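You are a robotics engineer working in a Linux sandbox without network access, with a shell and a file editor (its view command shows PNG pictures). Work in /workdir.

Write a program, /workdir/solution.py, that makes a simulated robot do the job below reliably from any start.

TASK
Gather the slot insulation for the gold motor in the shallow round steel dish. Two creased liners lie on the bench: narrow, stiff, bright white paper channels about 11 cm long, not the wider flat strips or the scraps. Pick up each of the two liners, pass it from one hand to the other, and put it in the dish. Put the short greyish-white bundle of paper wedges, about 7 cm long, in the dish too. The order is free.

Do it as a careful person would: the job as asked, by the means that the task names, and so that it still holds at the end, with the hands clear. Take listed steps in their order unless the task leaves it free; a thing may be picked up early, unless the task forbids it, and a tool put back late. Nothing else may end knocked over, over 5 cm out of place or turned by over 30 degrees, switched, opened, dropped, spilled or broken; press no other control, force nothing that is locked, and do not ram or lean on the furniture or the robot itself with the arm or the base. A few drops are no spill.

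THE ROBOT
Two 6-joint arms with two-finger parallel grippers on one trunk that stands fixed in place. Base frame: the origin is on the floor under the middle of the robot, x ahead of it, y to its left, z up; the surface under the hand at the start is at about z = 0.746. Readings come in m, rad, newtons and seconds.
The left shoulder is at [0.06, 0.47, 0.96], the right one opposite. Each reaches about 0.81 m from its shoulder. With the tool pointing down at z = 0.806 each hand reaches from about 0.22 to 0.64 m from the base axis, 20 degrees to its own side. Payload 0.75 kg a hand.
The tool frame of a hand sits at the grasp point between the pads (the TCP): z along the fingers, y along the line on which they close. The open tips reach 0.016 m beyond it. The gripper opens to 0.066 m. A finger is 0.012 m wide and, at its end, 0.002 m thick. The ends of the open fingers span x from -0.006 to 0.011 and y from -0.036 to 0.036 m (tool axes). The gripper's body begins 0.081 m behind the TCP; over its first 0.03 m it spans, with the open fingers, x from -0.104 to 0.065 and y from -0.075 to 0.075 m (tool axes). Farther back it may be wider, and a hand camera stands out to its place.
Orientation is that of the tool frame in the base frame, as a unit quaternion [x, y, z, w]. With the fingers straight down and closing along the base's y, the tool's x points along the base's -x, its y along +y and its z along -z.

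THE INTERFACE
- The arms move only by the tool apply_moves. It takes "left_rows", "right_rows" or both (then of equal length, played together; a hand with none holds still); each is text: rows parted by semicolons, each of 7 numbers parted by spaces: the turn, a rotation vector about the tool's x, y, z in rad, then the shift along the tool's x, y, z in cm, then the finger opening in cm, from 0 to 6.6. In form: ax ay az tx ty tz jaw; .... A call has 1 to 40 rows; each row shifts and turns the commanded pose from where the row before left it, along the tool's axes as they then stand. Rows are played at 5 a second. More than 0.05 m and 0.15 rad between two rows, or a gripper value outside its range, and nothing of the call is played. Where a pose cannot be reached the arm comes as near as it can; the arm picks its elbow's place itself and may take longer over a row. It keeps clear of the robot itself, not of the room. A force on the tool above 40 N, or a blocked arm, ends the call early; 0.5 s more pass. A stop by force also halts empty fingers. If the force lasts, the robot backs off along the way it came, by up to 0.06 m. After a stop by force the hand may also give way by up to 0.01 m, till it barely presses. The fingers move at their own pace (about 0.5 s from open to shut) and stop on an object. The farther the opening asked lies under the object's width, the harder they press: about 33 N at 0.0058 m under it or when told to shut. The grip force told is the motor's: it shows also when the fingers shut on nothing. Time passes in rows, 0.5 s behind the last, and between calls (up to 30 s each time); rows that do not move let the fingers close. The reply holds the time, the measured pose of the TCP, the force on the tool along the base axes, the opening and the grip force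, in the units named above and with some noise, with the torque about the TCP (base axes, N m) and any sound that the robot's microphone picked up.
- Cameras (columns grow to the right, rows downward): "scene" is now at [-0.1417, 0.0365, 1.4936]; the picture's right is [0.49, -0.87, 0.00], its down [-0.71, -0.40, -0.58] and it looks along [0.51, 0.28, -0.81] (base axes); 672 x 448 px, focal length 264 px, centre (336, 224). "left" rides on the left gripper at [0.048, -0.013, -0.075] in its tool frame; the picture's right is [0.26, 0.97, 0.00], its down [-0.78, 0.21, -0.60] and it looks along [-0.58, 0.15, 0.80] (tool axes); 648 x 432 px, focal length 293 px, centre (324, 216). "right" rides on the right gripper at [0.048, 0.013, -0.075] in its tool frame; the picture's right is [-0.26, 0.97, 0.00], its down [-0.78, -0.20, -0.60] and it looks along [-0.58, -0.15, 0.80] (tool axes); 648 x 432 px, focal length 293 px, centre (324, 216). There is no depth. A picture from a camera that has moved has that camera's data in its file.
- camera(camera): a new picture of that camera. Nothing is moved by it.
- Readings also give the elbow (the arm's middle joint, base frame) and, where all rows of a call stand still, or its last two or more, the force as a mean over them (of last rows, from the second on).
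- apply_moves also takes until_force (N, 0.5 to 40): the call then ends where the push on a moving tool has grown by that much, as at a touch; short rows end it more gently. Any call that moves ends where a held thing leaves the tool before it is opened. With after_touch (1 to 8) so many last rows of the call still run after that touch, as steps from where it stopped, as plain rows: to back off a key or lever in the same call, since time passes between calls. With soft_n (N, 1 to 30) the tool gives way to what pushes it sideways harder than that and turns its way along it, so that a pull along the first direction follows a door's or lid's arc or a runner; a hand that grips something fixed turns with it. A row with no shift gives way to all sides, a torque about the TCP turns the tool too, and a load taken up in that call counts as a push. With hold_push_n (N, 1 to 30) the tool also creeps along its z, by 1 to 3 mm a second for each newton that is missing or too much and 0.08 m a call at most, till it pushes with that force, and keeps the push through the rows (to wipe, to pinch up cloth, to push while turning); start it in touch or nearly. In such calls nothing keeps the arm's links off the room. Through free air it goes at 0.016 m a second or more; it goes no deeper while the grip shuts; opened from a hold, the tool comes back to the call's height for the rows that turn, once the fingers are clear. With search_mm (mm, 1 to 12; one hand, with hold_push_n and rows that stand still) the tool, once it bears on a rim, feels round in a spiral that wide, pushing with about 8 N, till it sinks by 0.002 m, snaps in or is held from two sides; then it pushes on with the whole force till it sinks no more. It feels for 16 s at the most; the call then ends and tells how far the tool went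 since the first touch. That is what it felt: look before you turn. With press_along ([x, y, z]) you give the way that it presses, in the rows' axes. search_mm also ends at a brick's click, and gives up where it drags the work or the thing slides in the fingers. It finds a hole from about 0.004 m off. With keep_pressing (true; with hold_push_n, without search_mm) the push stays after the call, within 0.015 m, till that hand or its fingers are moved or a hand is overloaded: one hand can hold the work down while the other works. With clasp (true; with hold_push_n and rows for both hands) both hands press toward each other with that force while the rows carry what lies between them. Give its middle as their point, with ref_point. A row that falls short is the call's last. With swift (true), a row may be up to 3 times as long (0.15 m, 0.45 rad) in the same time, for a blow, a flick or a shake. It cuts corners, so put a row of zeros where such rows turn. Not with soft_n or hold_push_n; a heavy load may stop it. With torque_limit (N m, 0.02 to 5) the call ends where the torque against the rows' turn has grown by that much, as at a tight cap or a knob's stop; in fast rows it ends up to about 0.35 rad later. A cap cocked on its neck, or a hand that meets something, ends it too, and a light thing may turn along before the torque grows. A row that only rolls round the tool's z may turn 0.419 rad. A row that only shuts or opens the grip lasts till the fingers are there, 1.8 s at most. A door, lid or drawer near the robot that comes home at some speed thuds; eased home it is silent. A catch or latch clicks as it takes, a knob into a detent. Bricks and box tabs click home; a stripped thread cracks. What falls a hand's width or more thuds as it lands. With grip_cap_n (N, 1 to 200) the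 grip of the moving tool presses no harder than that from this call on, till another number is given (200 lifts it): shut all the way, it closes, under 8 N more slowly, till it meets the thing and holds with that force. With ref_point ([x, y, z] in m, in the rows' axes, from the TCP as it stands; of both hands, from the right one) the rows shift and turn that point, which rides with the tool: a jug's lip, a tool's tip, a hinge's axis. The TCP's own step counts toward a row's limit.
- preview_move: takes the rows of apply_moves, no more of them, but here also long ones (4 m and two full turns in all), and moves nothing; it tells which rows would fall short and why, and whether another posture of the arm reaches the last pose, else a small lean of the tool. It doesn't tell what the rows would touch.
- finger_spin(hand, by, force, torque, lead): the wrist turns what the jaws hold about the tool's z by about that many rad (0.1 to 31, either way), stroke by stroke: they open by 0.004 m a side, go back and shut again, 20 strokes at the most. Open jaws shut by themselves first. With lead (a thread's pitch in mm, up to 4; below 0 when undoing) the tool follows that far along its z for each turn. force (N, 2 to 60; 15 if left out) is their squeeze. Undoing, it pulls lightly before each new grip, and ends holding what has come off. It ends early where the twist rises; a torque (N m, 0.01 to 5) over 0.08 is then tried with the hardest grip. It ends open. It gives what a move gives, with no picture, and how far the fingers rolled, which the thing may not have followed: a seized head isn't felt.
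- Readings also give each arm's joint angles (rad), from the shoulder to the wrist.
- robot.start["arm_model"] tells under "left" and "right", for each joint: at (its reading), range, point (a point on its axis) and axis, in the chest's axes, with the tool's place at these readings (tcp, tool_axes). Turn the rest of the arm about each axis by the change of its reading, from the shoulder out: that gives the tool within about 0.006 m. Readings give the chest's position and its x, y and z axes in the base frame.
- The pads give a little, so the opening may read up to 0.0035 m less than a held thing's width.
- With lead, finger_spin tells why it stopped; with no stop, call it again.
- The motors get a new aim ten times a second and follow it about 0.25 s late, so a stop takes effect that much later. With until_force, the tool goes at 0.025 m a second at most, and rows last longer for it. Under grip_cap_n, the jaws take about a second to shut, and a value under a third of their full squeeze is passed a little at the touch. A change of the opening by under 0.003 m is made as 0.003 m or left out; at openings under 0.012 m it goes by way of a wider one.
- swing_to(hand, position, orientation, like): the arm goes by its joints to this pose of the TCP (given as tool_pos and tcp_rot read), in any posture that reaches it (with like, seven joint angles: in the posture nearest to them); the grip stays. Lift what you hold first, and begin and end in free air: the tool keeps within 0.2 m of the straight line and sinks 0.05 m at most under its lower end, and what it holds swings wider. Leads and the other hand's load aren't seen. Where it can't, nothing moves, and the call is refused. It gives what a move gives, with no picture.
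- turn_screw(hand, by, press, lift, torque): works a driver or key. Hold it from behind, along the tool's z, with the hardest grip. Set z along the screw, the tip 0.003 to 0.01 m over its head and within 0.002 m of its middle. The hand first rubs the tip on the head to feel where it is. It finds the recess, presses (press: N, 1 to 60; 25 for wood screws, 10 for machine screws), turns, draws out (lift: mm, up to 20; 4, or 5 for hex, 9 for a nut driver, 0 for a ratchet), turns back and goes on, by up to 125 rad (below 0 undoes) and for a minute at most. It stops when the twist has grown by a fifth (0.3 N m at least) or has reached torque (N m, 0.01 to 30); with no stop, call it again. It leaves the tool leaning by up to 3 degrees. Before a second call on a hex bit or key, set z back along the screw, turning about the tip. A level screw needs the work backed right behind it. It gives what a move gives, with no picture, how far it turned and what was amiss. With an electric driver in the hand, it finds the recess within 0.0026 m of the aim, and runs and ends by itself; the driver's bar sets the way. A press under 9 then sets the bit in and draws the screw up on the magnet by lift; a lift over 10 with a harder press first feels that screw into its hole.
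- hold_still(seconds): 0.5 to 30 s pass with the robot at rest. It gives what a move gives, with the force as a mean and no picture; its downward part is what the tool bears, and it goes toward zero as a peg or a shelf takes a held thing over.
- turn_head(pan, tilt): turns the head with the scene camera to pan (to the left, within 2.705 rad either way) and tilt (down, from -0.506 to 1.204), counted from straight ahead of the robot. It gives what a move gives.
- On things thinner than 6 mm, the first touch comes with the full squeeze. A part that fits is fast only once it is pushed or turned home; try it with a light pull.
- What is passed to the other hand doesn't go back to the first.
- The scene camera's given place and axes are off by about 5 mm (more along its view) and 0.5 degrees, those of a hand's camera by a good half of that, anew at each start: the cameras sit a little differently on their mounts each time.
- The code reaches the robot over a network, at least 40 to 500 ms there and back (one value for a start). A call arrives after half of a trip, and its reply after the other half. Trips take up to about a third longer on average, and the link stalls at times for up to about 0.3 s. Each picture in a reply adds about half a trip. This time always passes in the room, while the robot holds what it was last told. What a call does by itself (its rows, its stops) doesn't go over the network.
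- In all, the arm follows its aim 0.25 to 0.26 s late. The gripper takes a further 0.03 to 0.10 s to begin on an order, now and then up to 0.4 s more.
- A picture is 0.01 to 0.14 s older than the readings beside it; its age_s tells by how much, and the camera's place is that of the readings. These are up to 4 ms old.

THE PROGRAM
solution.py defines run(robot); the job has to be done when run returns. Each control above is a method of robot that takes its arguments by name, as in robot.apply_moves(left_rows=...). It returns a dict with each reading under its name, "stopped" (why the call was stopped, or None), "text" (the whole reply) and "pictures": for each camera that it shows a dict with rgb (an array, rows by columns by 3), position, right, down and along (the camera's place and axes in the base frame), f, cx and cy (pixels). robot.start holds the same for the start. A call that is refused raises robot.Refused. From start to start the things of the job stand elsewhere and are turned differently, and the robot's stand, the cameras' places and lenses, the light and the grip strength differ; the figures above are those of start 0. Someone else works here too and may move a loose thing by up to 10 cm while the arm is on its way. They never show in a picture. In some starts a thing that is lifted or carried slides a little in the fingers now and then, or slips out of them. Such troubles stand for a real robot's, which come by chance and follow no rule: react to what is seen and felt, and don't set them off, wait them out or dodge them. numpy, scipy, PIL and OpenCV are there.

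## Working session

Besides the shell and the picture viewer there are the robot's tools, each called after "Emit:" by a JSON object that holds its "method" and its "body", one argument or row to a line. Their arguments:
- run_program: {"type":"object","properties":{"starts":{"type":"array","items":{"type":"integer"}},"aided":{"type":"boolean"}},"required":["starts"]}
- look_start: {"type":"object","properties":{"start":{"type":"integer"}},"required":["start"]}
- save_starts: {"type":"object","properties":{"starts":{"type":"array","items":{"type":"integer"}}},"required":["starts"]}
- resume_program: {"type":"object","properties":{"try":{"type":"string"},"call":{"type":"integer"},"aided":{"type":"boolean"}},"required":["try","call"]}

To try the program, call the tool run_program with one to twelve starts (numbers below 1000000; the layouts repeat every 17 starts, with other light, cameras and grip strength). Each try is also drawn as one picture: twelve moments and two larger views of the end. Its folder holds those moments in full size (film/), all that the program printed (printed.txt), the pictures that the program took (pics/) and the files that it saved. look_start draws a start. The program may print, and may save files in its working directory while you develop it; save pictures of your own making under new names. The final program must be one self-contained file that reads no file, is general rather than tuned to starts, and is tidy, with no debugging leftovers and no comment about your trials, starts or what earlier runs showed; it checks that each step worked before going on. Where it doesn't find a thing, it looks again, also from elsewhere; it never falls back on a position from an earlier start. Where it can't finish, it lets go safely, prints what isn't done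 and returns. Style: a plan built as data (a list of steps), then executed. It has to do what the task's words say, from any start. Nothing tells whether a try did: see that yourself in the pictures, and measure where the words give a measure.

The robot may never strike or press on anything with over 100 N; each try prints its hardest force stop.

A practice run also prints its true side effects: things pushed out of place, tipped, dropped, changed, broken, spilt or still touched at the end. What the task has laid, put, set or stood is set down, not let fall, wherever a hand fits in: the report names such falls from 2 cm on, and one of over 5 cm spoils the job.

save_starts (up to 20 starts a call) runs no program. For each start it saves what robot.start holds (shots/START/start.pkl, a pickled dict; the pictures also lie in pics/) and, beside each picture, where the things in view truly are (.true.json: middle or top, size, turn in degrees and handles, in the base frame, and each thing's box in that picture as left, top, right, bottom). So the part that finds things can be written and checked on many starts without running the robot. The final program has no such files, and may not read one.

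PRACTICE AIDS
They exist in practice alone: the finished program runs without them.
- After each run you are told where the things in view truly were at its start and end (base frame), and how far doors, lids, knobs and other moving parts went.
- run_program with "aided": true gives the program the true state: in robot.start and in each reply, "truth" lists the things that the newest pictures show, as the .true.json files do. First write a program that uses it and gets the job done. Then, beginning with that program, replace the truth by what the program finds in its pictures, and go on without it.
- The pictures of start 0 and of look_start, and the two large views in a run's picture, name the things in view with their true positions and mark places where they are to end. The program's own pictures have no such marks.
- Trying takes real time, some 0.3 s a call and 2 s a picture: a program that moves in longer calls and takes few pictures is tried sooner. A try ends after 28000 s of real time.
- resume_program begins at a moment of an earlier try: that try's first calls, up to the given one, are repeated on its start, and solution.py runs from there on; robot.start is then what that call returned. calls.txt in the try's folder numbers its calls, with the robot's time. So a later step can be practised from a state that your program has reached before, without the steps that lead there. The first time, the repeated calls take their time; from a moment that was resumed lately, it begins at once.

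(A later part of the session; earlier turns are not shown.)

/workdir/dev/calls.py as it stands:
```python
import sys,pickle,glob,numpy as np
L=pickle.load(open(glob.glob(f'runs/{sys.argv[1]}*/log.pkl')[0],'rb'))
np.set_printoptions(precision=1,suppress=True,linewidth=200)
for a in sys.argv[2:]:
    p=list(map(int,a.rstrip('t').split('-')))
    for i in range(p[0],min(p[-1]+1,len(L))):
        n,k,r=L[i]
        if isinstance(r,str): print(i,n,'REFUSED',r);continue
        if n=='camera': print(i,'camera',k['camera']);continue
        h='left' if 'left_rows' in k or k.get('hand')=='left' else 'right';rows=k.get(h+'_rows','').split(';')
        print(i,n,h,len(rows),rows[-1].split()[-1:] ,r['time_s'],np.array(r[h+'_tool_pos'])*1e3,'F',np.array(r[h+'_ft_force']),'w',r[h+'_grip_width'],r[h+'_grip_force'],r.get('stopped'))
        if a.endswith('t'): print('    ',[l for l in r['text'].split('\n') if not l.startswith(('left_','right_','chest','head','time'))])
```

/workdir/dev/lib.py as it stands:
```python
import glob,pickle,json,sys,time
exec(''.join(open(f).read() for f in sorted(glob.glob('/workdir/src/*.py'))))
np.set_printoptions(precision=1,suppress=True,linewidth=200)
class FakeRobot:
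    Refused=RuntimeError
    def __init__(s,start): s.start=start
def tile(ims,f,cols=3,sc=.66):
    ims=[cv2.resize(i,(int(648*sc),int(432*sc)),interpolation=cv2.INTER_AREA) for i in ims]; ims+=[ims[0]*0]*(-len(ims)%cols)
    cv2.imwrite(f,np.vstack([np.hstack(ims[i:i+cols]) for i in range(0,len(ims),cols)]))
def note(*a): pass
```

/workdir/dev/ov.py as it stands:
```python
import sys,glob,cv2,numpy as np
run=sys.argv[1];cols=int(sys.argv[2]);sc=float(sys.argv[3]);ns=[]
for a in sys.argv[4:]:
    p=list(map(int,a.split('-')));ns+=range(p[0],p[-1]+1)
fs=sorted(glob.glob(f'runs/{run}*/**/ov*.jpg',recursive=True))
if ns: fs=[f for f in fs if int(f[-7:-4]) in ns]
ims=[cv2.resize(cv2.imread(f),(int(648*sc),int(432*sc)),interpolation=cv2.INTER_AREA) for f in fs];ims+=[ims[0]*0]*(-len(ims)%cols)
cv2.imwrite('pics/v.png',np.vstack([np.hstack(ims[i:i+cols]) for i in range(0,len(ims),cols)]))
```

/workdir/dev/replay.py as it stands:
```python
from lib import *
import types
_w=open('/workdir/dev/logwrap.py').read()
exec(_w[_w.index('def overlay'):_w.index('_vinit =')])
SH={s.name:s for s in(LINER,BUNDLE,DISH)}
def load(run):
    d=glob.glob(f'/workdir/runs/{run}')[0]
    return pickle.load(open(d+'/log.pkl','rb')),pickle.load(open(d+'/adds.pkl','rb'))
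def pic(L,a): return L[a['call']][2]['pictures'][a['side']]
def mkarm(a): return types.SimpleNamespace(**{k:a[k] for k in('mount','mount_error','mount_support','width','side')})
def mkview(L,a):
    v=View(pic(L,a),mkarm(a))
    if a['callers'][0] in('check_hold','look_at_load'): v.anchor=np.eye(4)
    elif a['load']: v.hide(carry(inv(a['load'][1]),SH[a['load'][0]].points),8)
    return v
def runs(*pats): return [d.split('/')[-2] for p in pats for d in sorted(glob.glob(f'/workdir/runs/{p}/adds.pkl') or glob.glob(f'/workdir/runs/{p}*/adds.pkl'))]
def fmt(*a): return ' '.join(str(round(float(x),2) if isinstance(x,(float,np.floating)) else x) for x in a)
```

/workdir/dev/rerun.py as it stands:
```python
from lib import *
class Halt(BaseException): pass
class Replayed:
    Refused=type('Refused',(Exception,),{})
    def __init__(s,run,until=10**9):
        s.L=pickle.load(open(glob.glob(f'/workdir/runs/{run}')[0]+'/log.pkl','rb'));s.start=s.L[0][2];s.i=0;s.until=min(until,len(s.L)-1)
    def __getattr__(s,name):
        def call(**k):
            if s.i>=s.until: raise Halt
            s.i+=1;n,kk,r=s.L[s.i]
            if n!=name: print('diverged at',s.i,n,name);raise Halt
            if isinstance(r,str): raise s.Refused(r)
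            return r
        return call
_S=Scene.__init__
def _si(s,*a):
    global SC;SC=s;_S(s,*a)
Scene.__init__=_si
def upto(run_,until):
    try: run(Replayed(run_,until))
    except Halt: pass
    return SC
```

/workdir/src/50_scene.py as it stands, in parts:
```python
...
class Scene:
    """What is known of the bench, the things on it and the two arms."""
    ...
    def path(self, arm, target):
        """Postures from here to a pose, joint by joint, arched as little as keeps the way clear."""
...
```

```bash
cd /workdir; cp -r src bak/src_017; cut -c1-170 runs/017_start26/notes.txt; cat runs/017_start26/printed.txt | cut -c1-200; ls runs/017_start26 runs/017_start26/pics | head -120 | tr '\n' ' '; df -h . | tail -1
```

```text
  0 0s get_ready
  0 mount left [-0.4  2.3 -2. ] 0.63
  2 mount left [-0.5  2.2 -1.8] 1.0
  2 mount right [-3.4 -5.3  3.6] 0.97
  4 4s survey
  6 survey 0 dish [424.2  21.6 763.2] can [ 552.2 -242.4  750. ] [415.4 231.9] [254.8 -21.4] [ 421.6 -128.7]
  6 plan 0 1.03
  6 plan 1 1.31
  6 plan 2 1.99
  6 6s pick_up left 0
  7 travel left arch 0.0 off [-0.6  0.6 -2. ] [-35.2 -65.3 100.3   0.4  55.7  -9.7]
  8 #1 liner ok 0.89 d [ 5.  -6.5 -5.6] r [ 0.2  0.1 -0.2] skew [-0.6 -0.6 -0. ] sz [-0.2  0.7] play [ 0.  0. -0.]
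 10 #2 liner ok 0.98 d [ 8.4 -3.1 -5.8] r [ 0.1 -0.5 -1.2] skew [-2.2 -1.  -0.8] sz [-0.  -0.2] play [ 0.3 -0.2  0.1]
 13 #3 liner ok 0.97 d [ 8.8 -3.4 -4.7] r [ 0.3 -0.5 -1. ] skew [-2.4 -1.4 -0.5] sz [-0.  -0.4] play [0.3 0.  0.1]
 18 lower [ 1.6 -0.5  0.2] lag 0.0 Fz 5.7 5.25
 19 #4 liner ok 0.97 d [ 9.1 -3.6 -4.8] r [ 0.6 -0.6 -0.9] skew [-2.5 -1.5 -0.3] sz [ 0.1 -0.6] play [ 0.4  0.  -0.1]
 19 touch [-1.3  0.1 -0.3] grip [0. 0. 0.]
 20 closed left 14.0 14.6
 21 41s hand_over right 0
 21 meet [300.  -0. 970.] 15.0 lean -24.0
 22 travel left arch 0.0 off [-0.5  0.5 -4.4] [-49.2 -56.8 112.5  31.  -58.8  73.1]
 24 travel right arch 0.16 off [-2.4 -0.6 -3.8] [ 42.6 -59.8 121.9 -57.  -74.2 113.7]
 25 #5 liner ok 0.92 d [-28.7  -5.9   7.2] r [ 0.  -1.   3.8] skew [-0.1 -0.2 -1.7] sz [ 0.  -1.4] play [-0.1 -0.   0. ]
 28 #6 liner ok 0.94 d [-28.5  -8.    7.9] r [ 0.5 -0.5  2.6] skew [ 0.  -0.8 -2.8] sz [ 0.  -2.9] play [ 0.  -0.5  0. ]
 32 #7 liner ok 0.91 d [-28.1  -7.2   7.9] r [ 0.6 -1.2  2.9] skew [-0.1 -1.  -2.6] sz [ 0.  -2.1] play [0.1 0.  0.1]
 32 take [ 0.4 -0.9 -0.5] [0.2 0.6 0.2]
 33 closed right 14.0 15.9
 36 travel left arch 0.0 off [-0.6  0.5  2.3] [  0.5 -95.9  92.5  -0.5  92.9   0.1]
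 37 86s put_in_dish right 0
 38 travel right arch 0.0 off [1.2 1.  0.1] [ 57.  -57.1  79.   -8.9  45.9  22. ]
 39 #8 dish ok 0.97 d [ 6.3 -9.2  2. ] r [ 0.4 -0.1  0. ] skew [ 1.2  1.2 -0.9] sz [ 0.3 -2. ] play [0. 0. 0.]
 40 #9 liner ok 0.99 d [ 1.5  0.  -0.6] r [ 0.3 -0.6 -0. ] skew [0. 0. 0.] sz [-0.  14.3] play [-0.  -0.4  0.1]
 42 #10 dish ok 0.99 d [ 3.3 -4.2  1.6] r [ 0.6 -0.2 -0. ] skew [-0.3  1.1 -3.2] sz [ 0.7 -2.4] play [ 0.1 -0.2 -0.2]
 44 #11 dish ok 0.95 d [ 3.4 -3.8  1.3] r [ 0.6 -0.3 -0. ] skew [-0.3  1.  -3.2] sz [ 0.9 -2.5] play [-0.  -0.  -0.2]
 51 lower [ 1.5  0.9 14.5] lag 3.0 Fz 8.8 4.85
 51 placed [ 8.6  7.4 -8.3] wanted [ 7.1  8.4 -3.7] [ 53.5 -29.1  58.1  -8.   37.8  22.4]
 55 travel right arch 0.08 off [1.6 0.1 2.2] [  0.1 -95.7  92.3  -0.1  92.7   0.1]
 56 120s pick_up right 1
 57 travel right arch 0.0 off [-0.6 -1.1 -1.2] [ 54.7 -46.2  69.6   8.8  67.7 -98.8]
 58 #12 liner ok 0.97 d [ 6.3 -1.8 -4.8] r [-0.3 -0.   3.6] skew [-0.9 -0.8 -0.8] sz [-0.1  0.7] play [-0.  0. -0.]
 60 #13 liner ok 0.99 d [ 5.2 -2.6 -5.2] r [-0.6  0.3  3.6] skew [-1.6 -0.8 -0.7] sz [-0.1  0.6] play [ 0.1 -0.   0. ]
 63 #14 liner ok 0.99 d [ 4.7 -3.2 -5.5] r [-1.2  0.5  3.3] skew [-2.  -0.7 -0.8] sz [-0.2  0.3] play [ 0.1 -0.1  0.2]
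 69 lower [-0.1  1.5  1.3] lag 1.39 Fz 8.7 5.0
 70 #15 liner ok 0.97 d [ 4.7 -3.3 -5.5] r [-1.6  0.6  3.2] skew [-2.  -0.7 -0.9] sz [-0.3  0.1] play [0.  0.1 0.2]
 70 touch [ 1.   1.3 -1.3] grip [ 12.6  -0.  179.6]
 71 closed right 14.3 15.9
 72 149s hand_over left 1
 72 meet [ 260.   -0. 1010.] -15.0 lean -15.0
 73 travel right arch 0.0 off [ 0.8 -0.1 -1.8] [ 49.9 -65.1 114.4 -40.5 -56.4 -64.8]
 74 travel left arch 0.0 off [-0.9  1.  -3.1] [ -41.9  -67.9  120.5   68.3  -74.  -124.6]
 75 #16 liner ok 0.94 d [34.9  5.1 -7.6] r [0.9 0.9 4.4] skew [-0.3  0.6 -2. ] sz [-0.  -5.4] play [ 0.1 -0.   0. ]
 77 #17 liner ok 0.93 d [33.7  3.2 -7.6] r [2.  1.6 3.9] skew [ 0.5  1.6 -2.5] sz [-0. -4.] play [-0.2 -0.  -0.1]
 79 #18 liner ok 0.91 d [32.8  2.9 -7.7] r [1.6 2.2 3.6] skew [ 0.7  2.2 -2.7] sz [-0.  -3.5] play [-0.4 -0.2  0. ]
 79 take [-0.6 -0.2 -0.2] [ 0.5 -0.2 -0.2]
 80 closed left 14.0 16.1
 83 travel right arch 0.08 off [1.8 1.  0.8] [ -0.  -95.1  92.1   0.3  93.1  -0.2]
 84 186s put_in_dish left 1
 85 travel left arch 0.0 off [-0.4 -2.6 -0.7] [-59.5 -25.7  25.1  14.2  92.7 -99.1]
 86 #19 dish ok 0.97 d [ 4.3 -3.2 -2.4] r [ 0.1 -0.4  0. ] skew [ 1.6 -1.3 -0.5] sz [ 0.1 -1.3] play [-0.  0. -0.]
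 87 #20 liner ok 0.83 d [ 1.7 -0.  -0.9] r [0.1 1.3 0.3] skew [-0. -0. -0.] sz [-0.  19.9] play [-0.   0.4  0.1]
 89 #21 dish ok 0.98 d [ 6.4 -2.5 -1.8] r [ 0.1 -0.4 -0. ] skew [ 1.9 -2.  -0.5] sz [ 0.5 -3.9] play [ 0.1  0.  -0.1]
 91 #22 dish ok 0.87 d [ 6.8 -2.2 -1.9] r [ 0.2 -0.3 -0. ] skew [ 2.  -2.1 -0.5] sz [ 0.7 -4.2] play [ 0.2  0.  -0.1]
 97 lower [ 0.8 -1.9 14.9] lag 3.0 Fz 9.7 5.0
 97 placed [-6.3 -6.5 -8.6] wanted [-7.1 -8.4 -3.7] [-55.3 -16.3  30.9  14.3  79.  -98.4]
101 travel left arch 0.0 off [-0.1 -0.6 -1.4] [ -0.2 -95.5  92.9   0.1  92.8  -0.5]
102 220s pick_up right 2
103 travel right arch 0.16 off [-1.6  1.8  0.7] [ 61.  -56.7  98.  -41.5  41.   92.7]
104 #23 wedge ok 0.85 d [ 6.2 -4.2 -6. ] r [-0.2  0.2  2.8] skew [-0.  -1.1 -0.9] sz [-0.8  2.5] play [-0.  0. -0.]
106 #24 wedge ok 0.77 d [ 8.2 -5.3 -4.7] r [-0.4  0.1  2.8] skew [ 0.5 -2.1 -1.3] sz [-0.9  4.1] play [ 0.2 -0.   0. ]
109 #25 wedge ok 0.73 d [ 6.1 -4.4 -4.7] r [-0.3  0.3  2.4] skew [ 0.1 -1.4 -1.3] sz [-1.9  4. ] play [-0.6 -0.2  0.2]
120 lower [2.  1.8 3.9] lag 6.0 Fz 9.2 5.4
121 #26 wedge ok 0.73 d [ 2.8 -4.6 -3.9] r [0.3 0.8 2.3] skew [ 0.4 -0.5 -1.4] sz [-2.9  3.4] play [-1.3  0.6  0.7]
121 touch [-5.   2.2 -3.2] grip [  0. -36.   0.]
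124 #27 wedge ok 0.75 d [ 3.  -4.5 -4.3] r [0.4 0.7 2.1] skew [ 0.4 -0.4 -1.5] sz [-3.2  3.8] play [-0.1 -0.4 -0.1]
133 lower [0.8 0.4 3.8] lag 12.0 Fz 10.1 5.5
134 #28 wedge ok 0.81 d [ 2.3 -4.6 -4.1] r [0.7 0.9 2.2] skew [ 0.4 -0.3 -1.4] sz [-3.5  3.9] play [-0.4  0.5  0.5]
134 touch [-1.3  0.5 -3.6] grip [  0. -36.   0.]
135 closed right 20.2 13.9
136 275s put_in_dish right 2
137 travel right arch 0.0 off [ 0.8 -0.2 -0.1] [ 55.5 -66.8 100.5  -9.3  20.4  12.9]
138 #29 dish ok 0.91 d [  5.3 -10.7   2.1] r [ 0.5 -0.2 -0. ] skew [ 1.5  1.5 -1.7] sz [ 0.2 -1.3] play [-0.  0.  0.]
140 #30 dish ok 0.97 d [ 2.6 -6.1  1.7] r [ 0.6 -0.2 -0. ] skew [ 0.1  1.3 -3.3] sz [ 0.7 -1.5] play [ 0.1 -0.1 -0.2]
142 #31 dish ok 0.97 d [ 2.  -5.2  1.4] r [ 0.8 -0.4 -0. ] skew [-0.2  1.2 -3.1] sz [ 0.8 -0.4] play [-0.  -0.4 -0.1]
157 lower [1.  1.8 6.1] lag 21.0 Fz 9.5 5.5
157 placed [  1.1  -1.9 -10.6] wanted [  0.    0.  -14.4] [ 53.6 -35.   74.3  -7.9  12.3  14.3]
161 travel right arch 0.16 off [0.3 0.7 1.2] [  0.2 -95.6  92.5  -0.   92.9   0.4]
162 318s confirm
164 SETBACK a wedge bundle lies beside the dish
164 319s withdraw
169 326s survey
171 survey 0 dish [423.7  21.8 763.2] can [ 551.7 -242.2  750. ] [511.   46.5]
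171 plan 2 4.51
171 327s pick_up left 2
172 travel left arch 0.0 off [-1.   1.  -0.6] [-35.9 -46.3  79.6 -25.4  32.4  46.3]
173 #32 wedge NO 0.44 d [-42.2   7.9  40.8] r [ 0.1 -0.8  5.8] skew [-3.1  4.6 -0.9] sz [1.4 5.4] play [0.1 0.1 0.3]
173 SETBACK the wedge bundle is not where the left hand looked for it
173 338s withdraw
178 travel left arch 0.0 off [-0.  -0.7  0.2] [  0.1 -95.6  92.6  -0.3  93.   -0. ]
181 352s survey
183 survey 0 dish [422.4  21.3 764.1] can [ 550.4 -242.7  750. ] [510.8  46.3]
183 plan 2 4.63
183 353s pick_up left 2
184 travel left arch 0.0 off [-1.  -1.1 -1. ] [ -39.3  -38.4   58.4  -12.3   49.6 -149.4]
185 #33 wedge NO 0.45 d [-23.   -9.5  -8.3] r [ 0.  -0.   2.4] skew [ 1.2  0.2 -0.4] sz [-0.6 -2.7] play [ 0.  -0.1 -0.1]
185 SETBACK the wedge bundle is not where the left hand looked for it
185 366s withdraw
189 travel left arch 0.0 off [ 0.2  0.9 -0.7] [  0.1 -95.7  92.9   0.1  92.6   0.3]
192 381s survey
194 survey 0 dish [422.1  21.8 764.1] can [ 550.1 -242.2  750. ] [511.1  46. ]
194 plan 2 4.88
194 382s pick_up left 2
195 travel left arch 0.0 off [-0.5 -0.3  1. ] [-37.7 -43.1  69.5 -14.4  43.3  35. ]
196 #34 wedge NO 0.39 d [-31.9  -6.3   9.3] r [-0.  -0.2  7.2] skew [-2.1  0.8 -1.8] sz [0.4 2.3] play [0.  0.1 0.1]
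196 SETBACK the wedge bundle is not where the left hand looked for it
196 394s withdraw
200 travel left arch 0.0 off [ 1.1 -0.4  0.4] [  0.  -95.4  92.4  -0.1  92.9  -0. ]
203 407s survey
205 survey 0 dish [422.2  21.7 764.2] can [ 550.2 -242.3  750. ] [511.   46.2]
205 plan 2 5.37
205 408s pick_up left 2
206 travel left arch 0.0 off [ 0.7  0.9 -0.7] [ -37.4  -43.1   70.1  -21.2   37.7 -139.8]
207 #35 wedge NO 0.42 d [-21.   -9.6  -5. ] r [0.  0.  2.4] skew [ 1.2  0.3 -0.4] sz [-0.3 -2.2] play [ 0.  -0.1 -0. ]
207 SETBACK the wedge bundle is not where the left hand looked for it
207 421s withdraw
211 travel left arch 0.0 off [ 0.8 -0.6  0.5] [ -0.1 -95.4  92.4   0.   93.   -0.1]
214 436s survey
216 survey 0 dish [422.3  21.3 764.1] can [ 550.3 -242.7  750. ] None
217 travel left arch 0.0 off [-1.5 -1.   0.5] [ 45.8 -95.9  92.8   0.1  93.    0.2]
220 survey 1 dish [422.3  21.3 764.1] can [ 550.3 -242.7  750. ] None
221 travel right arch 0.0 off [ 1.  -0.4 -1.2] [-45.9 -95.2  92.5   0.2  93.   -0.4]
224 survey 2 dish [422.3  21.3 764.1] can [ 558.3 -242.7  750. ] None
225 travel left arch 0.0 off [-0.1 -0.7  0.3] [-48.2 -70.3  79.5   0.   80.4  -0.4]
227 travel left arch 0.0 off [-1.7 -1.  -2. ] [ 46.  -95.6  93.   -0.1  93.1   0.6]
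228 survey 3 dish [422.3  21.3 764.1] can [ 558.3 -242.7  750. ] None
229 travel left arch 0.0 off [ 0.9 -0.1 -0.4] [-48.1 -70.   79.2   0.2  80.9  93.4]
231 travel left arch 0.0 off [ 0.3 -0.4  0.2] [ 45.7 -95.4  92.4  -0.   93.2  -0.1]
232 survey 4 dish [422.3  21.3 764.1] can [ 558.3 -242.7  750. ] None
233 travel left arch 0.0 off [-0.3 -0.2  0.4] [-48.2 -70.2  79.4  -0.   80.7 -94.2]
235 travel left arch 0.0 off [ 0.9  0.9 -0.1] [ 46.  -95.6  92.7  -0.2  92.5   0.4]
236 survey 5 dish [422.3  21.3 764.1] can [ 558.3 -242.7  750. ] None
237 travel right arch 0.0 off [-0.9  0.2  0. ] [ 52.9 -70.2  79.5  -0.3  80.8   0.3]
239 travel right arch 0.0 off [ 0.   1.  -0.4] [-45.7 -95.8  92.9   0.   92.8  -0. ]
240 survey 6 dish [422.3  21.3 764.1] can [ 558.3 -242.7  750. ] None
241 travel right arch 0.0 off [ 1.  -0.3 -0.3] [ 52.5 -70.2  79.4  -0.1  80.6  95.3]
243 travel right arch 0.0 off [-0.3 -1.4  0.3] [-46.1 -95.6  92.6  -0.   92.7   0.1]
244 survey 7 dish [422.3  21.3 764.1] can [ 558.3 -242.7  750. ] [538.3  27.3]
244 plan 2 5.94
244 544s pick_up left 2
245 travel left arch 0.0 off [-1.1  1.5 -1.5] [-32.3 -40.9  74.3 -40.1  33.2  65.9]
246 #36 wedge NO 0.46 d [ 17.9 -26.3  25.6] r [-0.3  0.  -5.2] skew [1.8 3.4 0.5] sz [ 0.1 -0. ] play [ 0.2 -0.   0.1]
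246 SETBACK the wedge bundle is not where the left hand looked for it
246 556s withdraw
251 travel left arch 0.0 off [ 1.  -0.1  0.9] [ 45.6 -95.4  92.3   0.2  93.1  -0.1]
254 571s survey
256 survey 0 dish [425.   21.4 762.2] can [ 553.  -242.6  750. ] None
258 survey 1 dish [425.   21.4 762.2] can [ 553.  -242.6  750. ] None
260 survey 2 dish [425.   21.4 762.2] can [ 561.  -242.6  750. ] None
261 travel left arch 0.0 off [-0.3 -1.7  1.8] [-47.6 -70.1  78.9  -0.2  81.1  -0.1]
263 travel left arch 0.0 off [ 0.3  0.3 -0.5] [ 45.8 -95.4  92.6   0.   92.9   0.2]
264 survey 3 dish [425.   21.4 762.2] can [ 561.  -242.6  750. ] None
265 travel left arch 0.0 off [ 1.2 -0.7  0.2] [-47.3 -70.2  79.4  -0.2  80.4  93.9]
267 travel left arch 0.0 off [-1.4 -0.7 -0.8] [ 45.8 -95.7  92.9   0.2  93.   -0.2]
268 survey 4 dish [425.   21.4 762.2] can [ 561.  -242.6  750. ] None
269 travel left arch 0.0 off [-1.9 -0.5 -0.4] [-47.7 -70.4  79.7  -0.1  80.6 -93.9]
271 travel left arch 0.0 off [-0.6  0.8  0.4] [ 46.2 -95.5  92.5  -0.3  93.    0.2]
272 survey 5 dish [425.   21.4 762.2] can [ 561.  -242.6  750. ] None
273 travel right arch 0.0 off [ 0.9 -0.2  0.1] [ 51.7 -70.1  79.3  -0.1  80.7   0.1]
275 travel right arch 0.0 off [1.3 0.1 1.2] [-45.6 -95.3  92.1  -0.1  93.3  -0. ]
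276 survey 6 dish [425.   21.4 762.2] can [ 561.  -242.6  750. ] [531.9  79.7]
276 plan 2 4.33
276 650s pick_up left 2
277 travel left arch 0.0 off [ 1.1  1.  -1.5] [-37.8 -42.5  65.9  -3.   51.2  10.2]
278 #37 wedge NO 0.0 d [0. 0. 0.] r [0. 0. 0.] skew [0. 0. 0.] sz [0. 0.] play [0. 0. 0.]
278 SETBACK the wedge bundle is not where the left hand looked for it
278 662s withdraw
282 travel left arch 0.0 off [0.8 0.3 0.1] [ 45.9 -95.4  92.5  -0.2  92.9   0.2]
285 677s survey
287 survey 0 dish [425.1  21.5 762.7] can [ 553.1 -242.5  750. ] None
289 survey 1 dish [425.1  21.5 762.7] can [ 553.1 -242.5  750. ] None
291 survey 2 dish [425.1  21.5 762.7] can [ 561.1 -242.5  750. ] None
292 travel left arch 0.0 off [ 0.6  0.2 -0.5] [-46.6 -70.2  79.5   0.1  80.5  -0.2]
294 travel left arch 0.0 off [ 1.  -1.4  0.3] [ 45.4 -95.6  92.6   0.1  93.   -0.3]
295 survey 3 dish [425.1  21.5 762.7] can [ 561.1 -242.5  750. ] None
296 travel left arch 0.0 off [-0.4 -0.3  0.1] [-46.6 -70.   79.2  -0.2  81.1  93.7]
298 travel left arch 0.0 off [-1.7 -0.1  0. ] [ 46.  -95.9  92.9   0.1  92.8   0.1]
299 survey 4 dish [425.1  21.5 762.7] can [ 561.1 -242.5  750. ] None
300 travel left arch 0.0 off [-1.  -0.4  0.7] [-46.8 -70.2  79.3  -0.1  81.  -94.1]
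302 travel left arch 0.0 off [ 0.4  0.  -0.7] [ 45.9 -95.5  92.7  -0.1  92.8  -0.1]
303 survey 5 dish [425.1  21.5 762.7] can [ 561.1 -242.5  750. ] None
304 travel right arch 0.0 off [-0.7  1.3 -0.3] [ 51.8 -70.1  79.3  -0.1  80.7   0.3]
306 travel right arch 0.0 off [-1.6  1.1 -0.1] [-45.8 -95.9  93.   -0.1  92.9  -0.3]
307 survey 6 dish [425.1  21.5 762.7] can [ 561.1 -242.5  750. ] [530.9  80.3]
307 plan 2 4.86
307 756s pick_up left 2
308 travel left arch 0.0 off [-4.1  2.  -4.4] [-36.5 -50.8  93.2 -24.5  14.1  32.2]
309 #38 wedge NO 0.46 d [  6.2 -50.7  26.8] r [-0.2  0.3  7. ] skew [-2.2  2.9 -1.7] sz [-0.2 -1.2] play [0.2 0.1 0.1]
309 SETBACK the wedge bundle is not where the left hand looked for it
309 767s withdraw
314 travel left arch 0.0 off [0.1 0.6 0.4] [ 45.8 -95.5  92.5   0.2  92.9  -0.3]
317 783s survey
319 survey 0 dish [424.9  21.7 762.4] can [ 552.9 -242.3  750. ] None
321 survey 1 dish [424.9  21.7 762.4] can [ 552.9 -242.3  750. ] None
323 survey 2 dish [424.9  21.7 762.4] can [ 560.9 -242.3  750. ] None
324 travel left arch 0.0 off [-1.  -0.4  0.2] [-45.9 -70.4  79.6  -0.4  80.6   0.3]
326 travel left arch 0.0 off [ 0.9 -0.4 -0.2] [ 45.6 -95.5  92.6   0.1  92.8  -0.1]
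327 survey 3 dish [424.9  21.7 762.4] can [ 560.9 -242.3  750. ] None
328 travel left arch 0.0 off [ 0.3 -0.1 -0.9] [-46.  -70.1  79.5  -0.   80.5  94.3]
330 travel left arch 0.0 off [-0.9  1.   0. ] [ 46.2 -95.5  92.6  -0.1  93.    0.3]
331 survey 4 dish [424.9  21.7 762.4] can [ 560.9 -242.3  750. ] [493.8 -30.8]
331 plan 2 5.07
331 827s pick_up right 2
333 travel right arch 0.32 off [ 0.  -0.6  1.2] [ 39.6 -37.1  55.4  16.2  53.8 137.2]
334 #39 wedge NO 0.36 d [-12.3  25.9   2.9] r [0.1 0.  2.6] skew [-0.7 -1.  -0.8] sz [ 0.1 -0.7] play [-0.1  0.  -0. ]
334 SETBACK the wedge bundle is not where the right hand looked for it
334 845s withdraw
341 travel right arch 0.32 off [-2.7 -2.2 -0.9] [-46.  -95.7  92.9  -0.8  92.7   0.1]
342 864s survey
344 survey 0 dish [425.1  21.4 762.4] can [ 553.1 -242.6  750. ] None
346 survey 1 dish [425.1  21.4 762.4] can [ 553.1 -242.6  750. ] None
348 survey 2 dish [425.1  21.4 762.4] can [ 561.1 -242.6  750. ] None
349 travel left arch 0.0 off [ 0.9 -0.6  1.2] [-46.3 -70.   79.    0.   81.   -0.3]
351 travel left arch 0.0 off [-0.8  0.1  0.3] [ 45.9 -95.6  92.6   0.   93.1   0.1]
352 survey 3 dish [425.1  21.4 762.4] can [ 561.1 -242.6  750. ] None
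353 travel left arch 0.0 off [-0.1 -0.4 -0.2] [-46.3 -70.2  79.5  -0.2  80.6  94.2]
355 travel left arch 0.0 off [-0.7  0.7 -0.3] [ 45.9 -95.5  92.7   0.3  92.9   0.1]
356 survey 4 dish [425.1  21.4 762.4] can [ 561.1 -242.6  750. ] None
357 travel left arch 0.0 off [-1.  -0.  -0.5] [-46.4 -70.   79.2  -0.2  81.2 -94. ]
359 travel left arch 0.0 off [ 0.9 -0.2  0.1] [ 45.7 -95.6  92.6  -0.1  92.7   0.2]
360 survey 5 dish [425.1  21.4 762.4] can [ 561.1 -242.6  750. ] None
361 travel right arch 0.0 off [ 1.7  0.  -0.8] [ 50.7 -69.9  79.1   0.   80.9   0.1]
363 travel right arch 0.0 off [-0.2 -1.1  0.2] [-45.9 -95.3  92.4  -0.2  93.1   0. ]
364 survey 6 dish [425.1  21.4 762.4] can [ 561.1 -242.6  750. ] [532.2  74.4]
364 plan 2 4.38
364 942s pick_up left 2
365 travel left arch 0.0 off [-0.7  0.7 -1.6] [ -35.6  -44.6   72.8  -17.1   34.6 -149. ]
366 #40 wedge NO 0.45 d [-67.9  -9.8   0.5] r [ 0.   0.1 -6.7] skew [1.6 1.7 1.8] sz [-0.7  1.1] play [ 0.1 -0.2  0. ]
366 SETBACK the wedge bundle is not where the left hand looked for it
366 955s withdraw
370 travel left arch 0.0 off [0.7 0.1 0. ] [ 45.9 -95.4  92.5  -0.2  93.   -0.2]
373 970s survey
375 survey 0 dish [424.8  21.4 762.3] can [ 552.8 -242.6  750. ] None
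377 survey 1 dish [424.8  21.4 762.3] can [ 552.8 -242.6  750. ] None
379 survey 2 dish [424.8  21.4 762.3] can [ 560.8 -242.6  750. ] None
380 travel left arch 0.0 off [ 0.5 -0.7  0. ] [-45.9 -70.2  79.4   0.   80.4   0.2]
382 travel left arch 0.0 off [-0.6 -0.7 -0.4] [ 45.7 -95.8  92.9   0.2  92.8   0. ]
383 survey 3 dish [424.8  21.4 762.3] can [ 560.8 -242.6  750. ] None
384 travel left arch 0.0 off [-0.5 -0.1  1.2] [-45.9 -70.3  79.3  -0.2  80.9  94.2]
386 travel left arch 0.0 off [-1.  -1.6  0.4] [ 45.8 -95.7  92.7  -0.   93.3  -0.4]
387 survey 4 dish [424.8  21.4 762.3] can [ 560.8 -242.6  750. ] None
388 travel left arch 0.0 off [ 0.3 -0.2  0.3] [-45.9 -69.9  78.9   0.1  81.3 -94. ]
390 travel left arch 0.0 off [ 1.3  0.1 -0.1] [ 45.8 -95.5  92.6  -0.2  92.7  -0.1]
391 survey 5 dish [424.8  21.4 762.3] can [ 560.8 -242.6  750. ] None
392 travel right arch 0.0 off [-1.9 -0.3 -1.4] [ 50.8 -70.3  79.8   0.2  80.6  -0. ]
394 travel right arch 0.0 off [ 0.2  0.1 -0.1] [-45.9 -95.5  92.6   0.1  92.9  -0.2]
395 survey 6 dish [424.8  21.4 762.3] can [ 560.8 -242.6  750. ] [ 568.5 -395.5]
395 plan 2 2.33
395 1049s pick_up right 2
396 travel right arch 0.0 off [-1.8 -0.2 -1.4] [ -1.5 -58.   96.5  35.4  32.8 114.3]
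397 #41 wedge ok 0.89 d [-33.7 -32.7  -1.2] r [-0.  -0.  -8.3] skew [-0.8  1.7  1.8] sz [ 0.  -1.4] play [ 0.1 -0.   0.1]
399 #42 wedge ok 0.88 d [-32.3 -40.5  -2.1] r [-0.  -0.  -9.8] skew [-3.3  0.1 -1.1] sz [ 0.6 -1.1] play [ 0.3 -0.4  0.2]
402 #43 wedge ok 0.85 d [-33.  -38.7  -4. ] r [ -0.3  -0.2 -10.8] skew [-1.9  0.3 -1.3] sz [ 1.1 -0.7] play [-0.2  0.4 -0.4]
411 lower [ 1.  -0.4  2.8] lag 2.99 Fz 12.3 5.3
412 #44 wedge ok 0.82 d [-33.4 -38.   -4.4] r [ -0.2  -0.1 -11.3] skew [-1.2  0.4 -1.4] sz [ 1.2 -0.5] play [-0.2  0.4 -0.2]
412 touch [-0.  -1.7 -3.2] grip [-35.9   0.  176.4]
413 closed right 22.3 14.9
414 SETBACK stopped in row 6 (right hand): the held thing left the tool; the commanded pose is now the measured one
414 1083s withdraw
421 travel right arch 0.0 off [-2.2  1.2 -1.2] [-45.9 -95.7  93.   -0.2  93.1   0.1]
422 1096s survey
424 survey 0 dish [425.4  21.3 762.3] can [ 553.4 -242.7  750. ] None
426 survey 1 dish [425.4  21.3 762.3] can [ 553.4 -242.7  750. ] None
428 survey 2 dish [425.4  21.3 762.3] can [ 561.4 -242.7  750. ] None
429 travel left arch 0.0 off [-0.4  0.9 -0.3] [-47.6 -70.5  79.9   0.2  80.4  -0.1]
431 travel left arch 0.0 off [-1.3  2.   0.6] [ 46.3 -95.4  92.4   0.   93.    0.4]
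432 survey 3 dish [425.4  21.3 762.3] can [ 561.4 -242.7  750. ] None
433 travel left arch 0.0 off [0.5 0.1 0.2] [-47.4 -70.1  79.2  -0.1  80.9  94.1]
435 travel left arch 0.0 off [ 0.3 -1.6  1. ] [ 45.5 -95.7  92.6   0.1  93.1  -0.1]
436 survey 4 dish [425.4  21.3 762.3] can [ 561.4 -242.7  750. ] None
437 travel left arch 0.0 off [-1.  -1.2 -0.4] [-47.7 -70.3  79.6   0.   80.4 -94.3]
439 travel left arch 0.0 off [ 0.5  0.2 -0.6] [ 46.  -95.4  92.6  -0.3  92.9   0.3]
440 survey 5 dish [425.4  21.3 762.3] can [ 561.4 -242.7  750. ] None
441 travel right arch 0.0 off [-1.1 -0.3  0.3] [ 48.6 -70.5  79.7   0.1  80.6   0. ]
443 travel right arch 0.0 off [-0.8 -0.9  1.8] [-46.1 -95.6  92.3   0.   93.2   0. ]
444 survey 6 dish [425.4  21.3 762.3] can [ 561.4 -242.7  750. ] [ 564.4 -399.4]
444 plan 2 2.35
444 1174s pick_up right 2
445 travel right arch 0.0 off [-2.2  0.9 -2.5] [ -6.9 -57.8 101.   43.   34.6 -83.1]
446 #45 wedge ok 0.92 d [-31.8 -35.9 -10.8] r [-0.   0.1 -2.9] skew [ 0.3 -2.2  0.5] sz [-0.3  3.2] play [-0.1  0.  -0. ]
448 #46 wedge ok 0.78 d [-31.3 -35.7  -5. ] r [ 0.6  0.5 -3. ] skew [ 0.4 -4.2 -0.1] sz [-1.2  2.9] play [0.3 0.3 0.4]
451 #47 wedge ok 0.8 d [-30.9 -32.   -7.9] r [ 0.6  0.1 -5.1] skew [-1.6 -3.9 -1.4] sz [-1.8  6.3] play [ 0.3 -0.7 -0. ]
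457 lower [-0.5  0.9  7.6] lag 0.0 Fz 10.5 5.4
458 #48 wedge ok 0.69 d [-31.5 -32.9  -7.7] r [ 0.9  0.3 -4.9] skew [-1.4 -3.4 -1.5] sz [-2.4  6.7] play [-0.6  0.2  0.3]
458 touch [-1.3  0.9 -7.4] grip [  0. -23.   0.]
461 #49 wedge ok 0.76 d [-31.4 -32.8  -8. ] r [ 0.8  0.2 -4.9] skew [-1.4 -3.3 -1.5] sz [-2.7  7. ] play [ 0.1 -0.1 -0.1]
467 lower [0.7 0.2 7.7] lag 3.0 Fz 11.5 5.4
468 #50 wedge ok 0.68 d [-31.6 -33.1  -7.8] r [ 0.9  0.1 -4.9] skew [-1.3 -3.2 -1.5] sz [-3.1  7.1] play [-0.3  0.2  0.4]
468 touch [-0.9 -0.4 -7.5] grip [  0. -23.   0.]
471 #51 wedge ok 0.73 d [-31.5 -33.   -8. ] r [ 1.1  0.  -4.9] skew [-1.4 -3.1 -1.5] sz [-3.2  7.4] play [ 0.2 -0.   0.1]
475 lower [ 1.7 -1.   8.1] lag 0.0 Fz 10.2 5.4
476 #52 wedge ok 0.69 d [-31.8 -33.3  -7.7] r [ 1.   0.  -4.8] skew [-1.3 -3.  -1.5] sz [-3.5  7.4] play [-0.5  0.1  0.5]
476 touch [-0.8 -2.  -7.8] grip [  0. -23.   0.]
477 closed right 22.3 16.3
478 1228s put_in_dish right 2
479 travel right arch 0.4 off [ 4.8  7.3 21.2] [ 54.7 -59.9  76.3  -2.8  47.    5.4]
480 #53 dish ok 0.92 d [ 5.4 -8.2  3.5] r [ 0.3 -0.2  0. ] skew [ 1.1  1.  -0.9] sz [ 0.4 -2.3] play [0. 0. 0.]
484 #54 dish ok 0.99 d [ 2.1 -4.2  2.4] r [ 0.6 -0.4 -0. ] skew [-0.4  1.  -2.4] sz [ 0.9 -3.2] play [ 0.1 -0.2 -0.2]
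486 #55 dish ok 0.93 d [ 2.2 -4.1  1.9] r [ 0.6 -0.5 -0. ] skew [-0.4  1.1 -2.4] sz [ 1.  -2.6] play [-0.1 -0.1 -0.1]
490 lower [ 1.6  1.3 29.6] lag 6.0 Fz 9.9 5.4
490 placed [  1.6  -1.6 -34. ] wanted [  0.    0.  -14.4] [ 53.3 -32.9  58.5  -2.   39.3   7.3]
490 SETBACK the wedge bundle did not get down into the dish
490 1252s withdraw
495 1258s lay_on_bench right 2
495 lay [ 352.5 -130.2  757. ] 180.0
496 travel right arch 0.0 off [-2.3  1.1 -0. ] [ 58.  -60.4  94.2 -27.2  46.4  75.4]
509 lower [ 1.4  0.9 29.3] lag 3.0 Fz 7.4 2.5
514 travel right arch 0.16 off [-1.3 -0.7  3.7] [-46.2 -96.1  92.4   0.1  93.   -0.3]
Setback in confirm: a wedge bundle lies beside the dish
Setback in pick_up: the wedge bundle is not where the left hand looked for it
Setback in pick_up: the wedge bundle is not where the left hand looked for it
Setback in pick_up: the wedge bundle is not where the left hand looked for it
Setback in pick_up: the wedge bundle is not where the left hand looked for it
Setback in pick_up: the wedge bundle is not where the left hand looked for it
Setback in pick_up: the wedge bundle is not where the left hand looked for it
Setback in pick_up: the wedge bundle is not where the left hand looked for it
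Setback in pick_up: the wedge bundle is not where the right hand looked for it
Setback in pick_up: the wedge bundle is not where the left hand looked for it
Setback in pick_up: stopped in row 6 (right hand): the held thing left the tool; the commanded pose is now the measured one
Setback in put_in_dish: the wedge bundle did not get down into the dish
Not put in the dish: wedge bundle.
runs/017_start26: adds.pkl calls.txt film film.png log.pkl notes.txt ov001.jpg ov002.jpg ov003.jpg ov004.jpg ov005.jpg ov006.jpg ov007.jpg ov008.jpg ov009.jpg ov010.jpg ov011.jpg ov012.jpg ov013.jpg ov014.jpg ov015.jpg ov016.jpg ov017.jpg ov018.jpg ov019.jpg ov020.jpg ov021.jpg ov022.jpg ov023.jpg ov024.jpg ov025.jpg ov026.jpg ov027.jpg ov028.jpg ov029.jpg ov030.jpg ov031.jpg ov032.jpg ov033.jpg ov034.jpg ov035.jpg ov036.jpg ov037.jpg ov038.jpg ov039.jpg ov040.jpg ov041.jpg ov042.jpg ov043.jpg ov044.jpg ov045.jpg ov046.jpg ov047.jpg ov048.jpg ov049.jpg ov050.jpg ov051.jpg ov052.jpg ov053.jpg ov054.jpg ov055.jpg pics printed.txt solution.py  runs/017_start26/pics: 000_left.json 000_left.png 000_right.json 000_right.png 000_scene.json 000_scene.png 002_left.json 002_left.png 004_right.json 004_right.png 007_scene.json 007_scene.png 010_left.json 010_left.png 012_left.json 012_left.png 016_left.json 016_left.png 023_left.json 023_left.png 032_right.json 032_right.png 036_right.json 036_right.png 041_right.json 041_right.png 051_right.json 051_right.png 052_right.json 052_right.png 054_right.json 054_right.png 057_right.json 057_right.png 069_right.json 069_right.png 075_right.json 075_right.png 077_right.json 077_right.png 081_right.json 081_right.png 089_right.json 089_right.png 095_left.json 095_left.png 098_left.json 098_left.png 100_left.json 100_left.png 109_left.json 109_left.png 110_left.json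 /dev/vda        252G  4.3G   77G   6% /
```

View /workdir/start0/pics/000_scene.png

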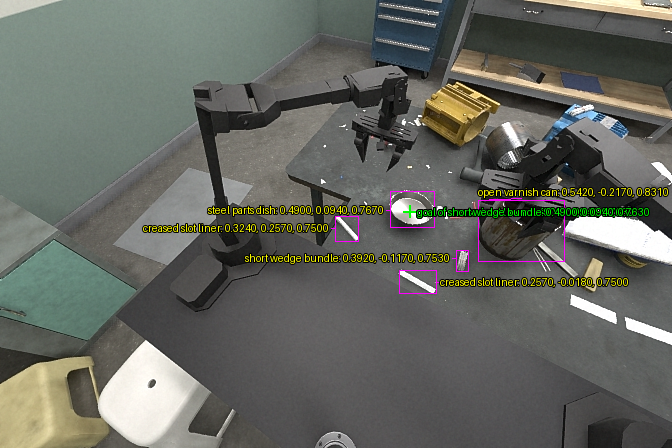

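```bash
cd /workdir; python3 dev/ov.py 017_start26 3 .66 23 24 32 41 42 45
```

```text
(no output)
```

View /workdir/pics/v.png

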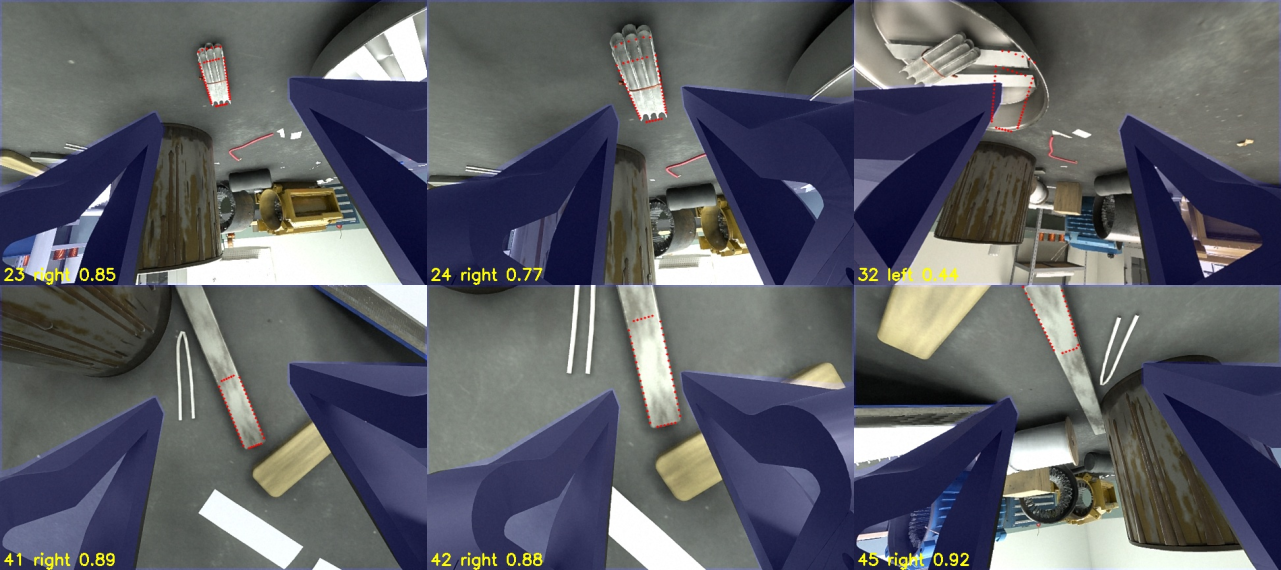

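```bash
cd /workdir; grep -h -B1 SETBACK runs/017_start39/notes.txt | cut -c1-150 | head -40; echo; grep -B4 -A6 "fell short" runs/017_start49/notes.txt | cut -c1-170; python3 dev/calls.py 017_start49 73-75t | cut -c1-400; cat dev/t_take2.py
```

```text
 56 placed [  9.2  -6.2 -25.8] wanted [ 7.1 -8.4 -3.7] [-39.2 -22.7  49.7 -12.8  22.1  11.3]
 56 SETBACK the liner did not get down into the dish
--
167 #33 dish ok 0.89 d [ 7.  11.6 -2. ] r [ 0.3 -0.2 -0. ] skew [-0.6  1.6 -1.5] sz [ 0.6 -3.3] play [-0.1 -0.3 -0.1]
177 SETBACK stopped in row 3 (right hand): the held thing left the tool; the commanded pose is now the measured one
--
204 374s put_in_dish right 2
204 SETBACK there is no clear way for the right hand
--
211 382s put_in_dish right 2
211 SETBACK there is no clear way for the right hand
--
217 391s put_in_dish right 2
217 SETBACK there is no clear way for the right hand
--
223 401s put_in_dish right 2
223 SETBACK there is no clear way for the right hand
--
229 410s put_in_dish right 2
229 SETBACK there is no clear way for the right hand
--
235 420s put_in_dish right 2
235 SETBACK there is no clear way for the right hand
--
241 429s put_in_dish right 2
241 SETBACK there is no clear way for the right hand
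--
247 439s put_in_dish right 2
247 SETBACK there is no clear way for the right hand
--
253 448s put_in_dish right 2
253 SETBACK there is no clear way for the right hand
--
259 458s put_in_dish right 2
259 SETBACK there is no clear way for the right hand
--
263 lay [ 336.2 -102.8  757. ] 150.0
263 SETBACK there is no clear way for the right hand

 68 take [-0.6 -0.6  0.2] [ 0.1 -0.1 -0.1]
 69 closed left 14.0 16.0
 72 travel right arch 0.0 off [-0.6  1.7  0.2] [  0.3 -95.9  92.9   0.1  92.6   0.4]
 73 171s put_in_dish left 1
 74 SETBACK the left arm fell short
 74 176s withdraw
 78 181s survey
 80 survey 0 dish [568.4 752.7 764.5] can [836.  653.7 750. ] [511.8 611.2] [672.6 623.8]
 80 plan 1 0.71
 80 plan 0 25.16
 80 plan 2 3.26
73 swing_to right 1 [] 170.9 [ 329.3 -469.4 1079.9] F [0.9 1.2 3.6] w 0.066 0.0 None
     []
74 apply_moves left 31 ['0.000000'] 175.5 [615.3 462.2 918.3] F [-0.9  2.7 -2.3] w 0.0138 16.0 None
     ["left hand out of reach, approached as far as the arm can: row 17 (row 17: the arm can't take that pose from this posture; short by 0.01 m and 0.017 rad)", "left joints allow a turn about the tool's z of: [6.283, -3.491]"]
75 hold_still right 1 [] 177.4 [ 329.3 -469.4 1079.9] F [-0.2  0.5  3.6] w 0.066 0.1 None
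     []
from replay import *
import os
F='/tmp/takes.pkl'
if not os.path.exists(F):
  D=[]
  for r in runs('009','010','016','017'):
    L,A=load(r)
    if 'truth' not in L[0][2]: continue
    for i,a in enumerate(A):
        if a['callers'][:2]==['check_hold','put_in_dish'] and a['shape']=='liner':
            b=A[i+2];u=b['state'];v=mkview(L,b);tool=v.anchor@pose(u[-3:],u[6:9]);Ds=shifted(b['guess']@pose(turn=u[3:6]),u[:3])
            T=L[b['call']][2]['truth'];d=np.array(next(t for t in T if 'dish' in t['name'])['centre'])-[0,0,.0075]
            c=np.array(max((t['centre'] for t in T if 'creased' in t['name']),key=lambda c:c[2]))
            tk=[x for x in A if x['track']==A[i-2]['track']]
            if tk[0]['callers'][1]!='hand_over': continue
            s=a['side'];j=next(j for j in range(tk[-1]['call'],a['call']) if L[j][1].get('grip_cap_n'))
            R=L[j][2];closed=pose(R[s+'_tool_pos'],Rotation.from_quat(R[s+'_tcp_rot']).as_rotvec())
            D.append(dict(name=f'{r[9:]}#{i+1}',true=carry(inv(tool),Ds[:3,3]+c-d),tk=tk,hold=a,closed=closed,L={x['call']:(0,0,dict(pictures={s:pic(L,x)})) for x in tk+[a]}))
  pickle.dump(D,open(F,'wb'))
D=pickle.load(open(F,'rb'))
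def evaluate(show=False,hold=((0.008, 0.0003, 0.003), (0.04, 0.08, 0.02))):
    E=[];S=[]
    for d in D:
        t=Track(LINER_BACK,d['tk'][0]['guess'],(.02,)*3,(.07,)*3);sup=[]
        for x in d['tk']: t.add(mkview(d['L'],x),*((.012,.04) if t.matches else (.055,.2)));sup.append(t.support)
        th=Thing(LINER);take_hold(types.SimpleNamespace(holds=lambda s:True,side='',width=0,link=types.SimpleNamespace(readings={'_grip_force':0})),th,inv(t.pose)@d['closed']@t.skew)
        h=Track(LINER_BACK,inv(th.grip),*hold,skew_doubt=.003);h.add(mkview(d['L'],d['hold']),.012)
        e=[Q[:3,:3].T@(Q[:3,3]-d['true'])*1e3 for Q in(inv(th.grip),h.pose)];E.append(e);S.append(sup+[h.support])
        if show: print(d['name'],e[0][::2],e[1][::2],np.array(S[-1])*10,t.state[10:11]*100,end=' | ' if len(E)%2 else '\n')
    print('mean',np.mean(E,0).ravel(),'std',np.std(E,0).ravel(),'max',np.abs(E).max(0).ravel(),'support',np.mean(S,0)*100,np.min(S,0)*100)
if __name__=='__main__': evaluate(True)
```

```bash
cd /workdir; cat > /tmp/a.py <<'E'
import sys; sys.path.insert(0,'dev')
from rerun import *
_p=Scene.path
def p(s,arm,t):
    global P,A;P=_p(s,arm,t);A=arm;return P
Scene.path=p
sc=upto('017_start49',73)
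for i in (0,8,12,14,15,16,17,18,20,len(P)-1): print(i,np.degrees(P[i]))
L=pickle.load(open('runs/017_start49/log.pkl','rb'));print(np.degrees(L[74][2]['left_joint angles']))
print(np.degrees(A.chain.low),np.degrees(A.chain.high))
import re
n=0
for f in sorted(glob.glob('runs/01[4-7]*/log.pkl')):
    for i,(nm,k,r) in enumerate(pickle.load(open(f,'rb'))):
        if isinstance(r,dict) and 'out of reach' in r.get('text',''): print(f,i,re.search('out of reach.*',r['text'])[0][:170], np.degrees(r[('left' if 'left_rows' in k else 'right')+'_joint angles']))
E
python3 /tmp/a.py
```

```text
0 [ -48.   -53.9  108.    36.1  -58.6 -108.7]
8 [-30.9 -55.7 103.8  26.9 -37.4 -82. ]
12 [-16.2 -57.3 100.1  18.8 -19.1 -58.8]
14 [ -8.2 -58.1  98.2  14.5  -9.2 -46.4]
15 [ -4.2 -58.6  97.2  12.3  -4.2 -40.1]
16 [ -0.3 -59.   96.2  10.1   0.8 -33.9]
17 [  3.6 -59.4  95.2   8.    5.6 -27.8]
18 [  7.4 -59.8  94.3   5.9  10.3 -21.9]
20 [ 14.5 -60.5  92.5   2.   19.1 -10.7]
29 [ 31.8 -62.4  88.2  -7.4  40.7  16.4]
[  0.7  19.9   0.  107.8 -21.3  -1.   45.9]
[-175.  -182.8   14.3 -175.  -105.  -175. ] [175.   -8.8 166.8 175.  126.  175. ]
runs/017_start39/log.pkl 204 out of reach, approached as far as the arm can: row 6 (row 6: the arm can't take that pose from this posture; short by 0.007 m and 0.0 rad) [ 14.2  -8.3   0.  158.6  33.7  -2.3 -33.2]
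runs/017_start49/log.pkl 74 out of reach, approached as far as the arm can: row 17 (row 17: the arm can't take that pose from this posture; short by 0.01 m and 0.017 rad) [  0.7  19.9   0.  107.8 -21.3  -1.   45.9]
```

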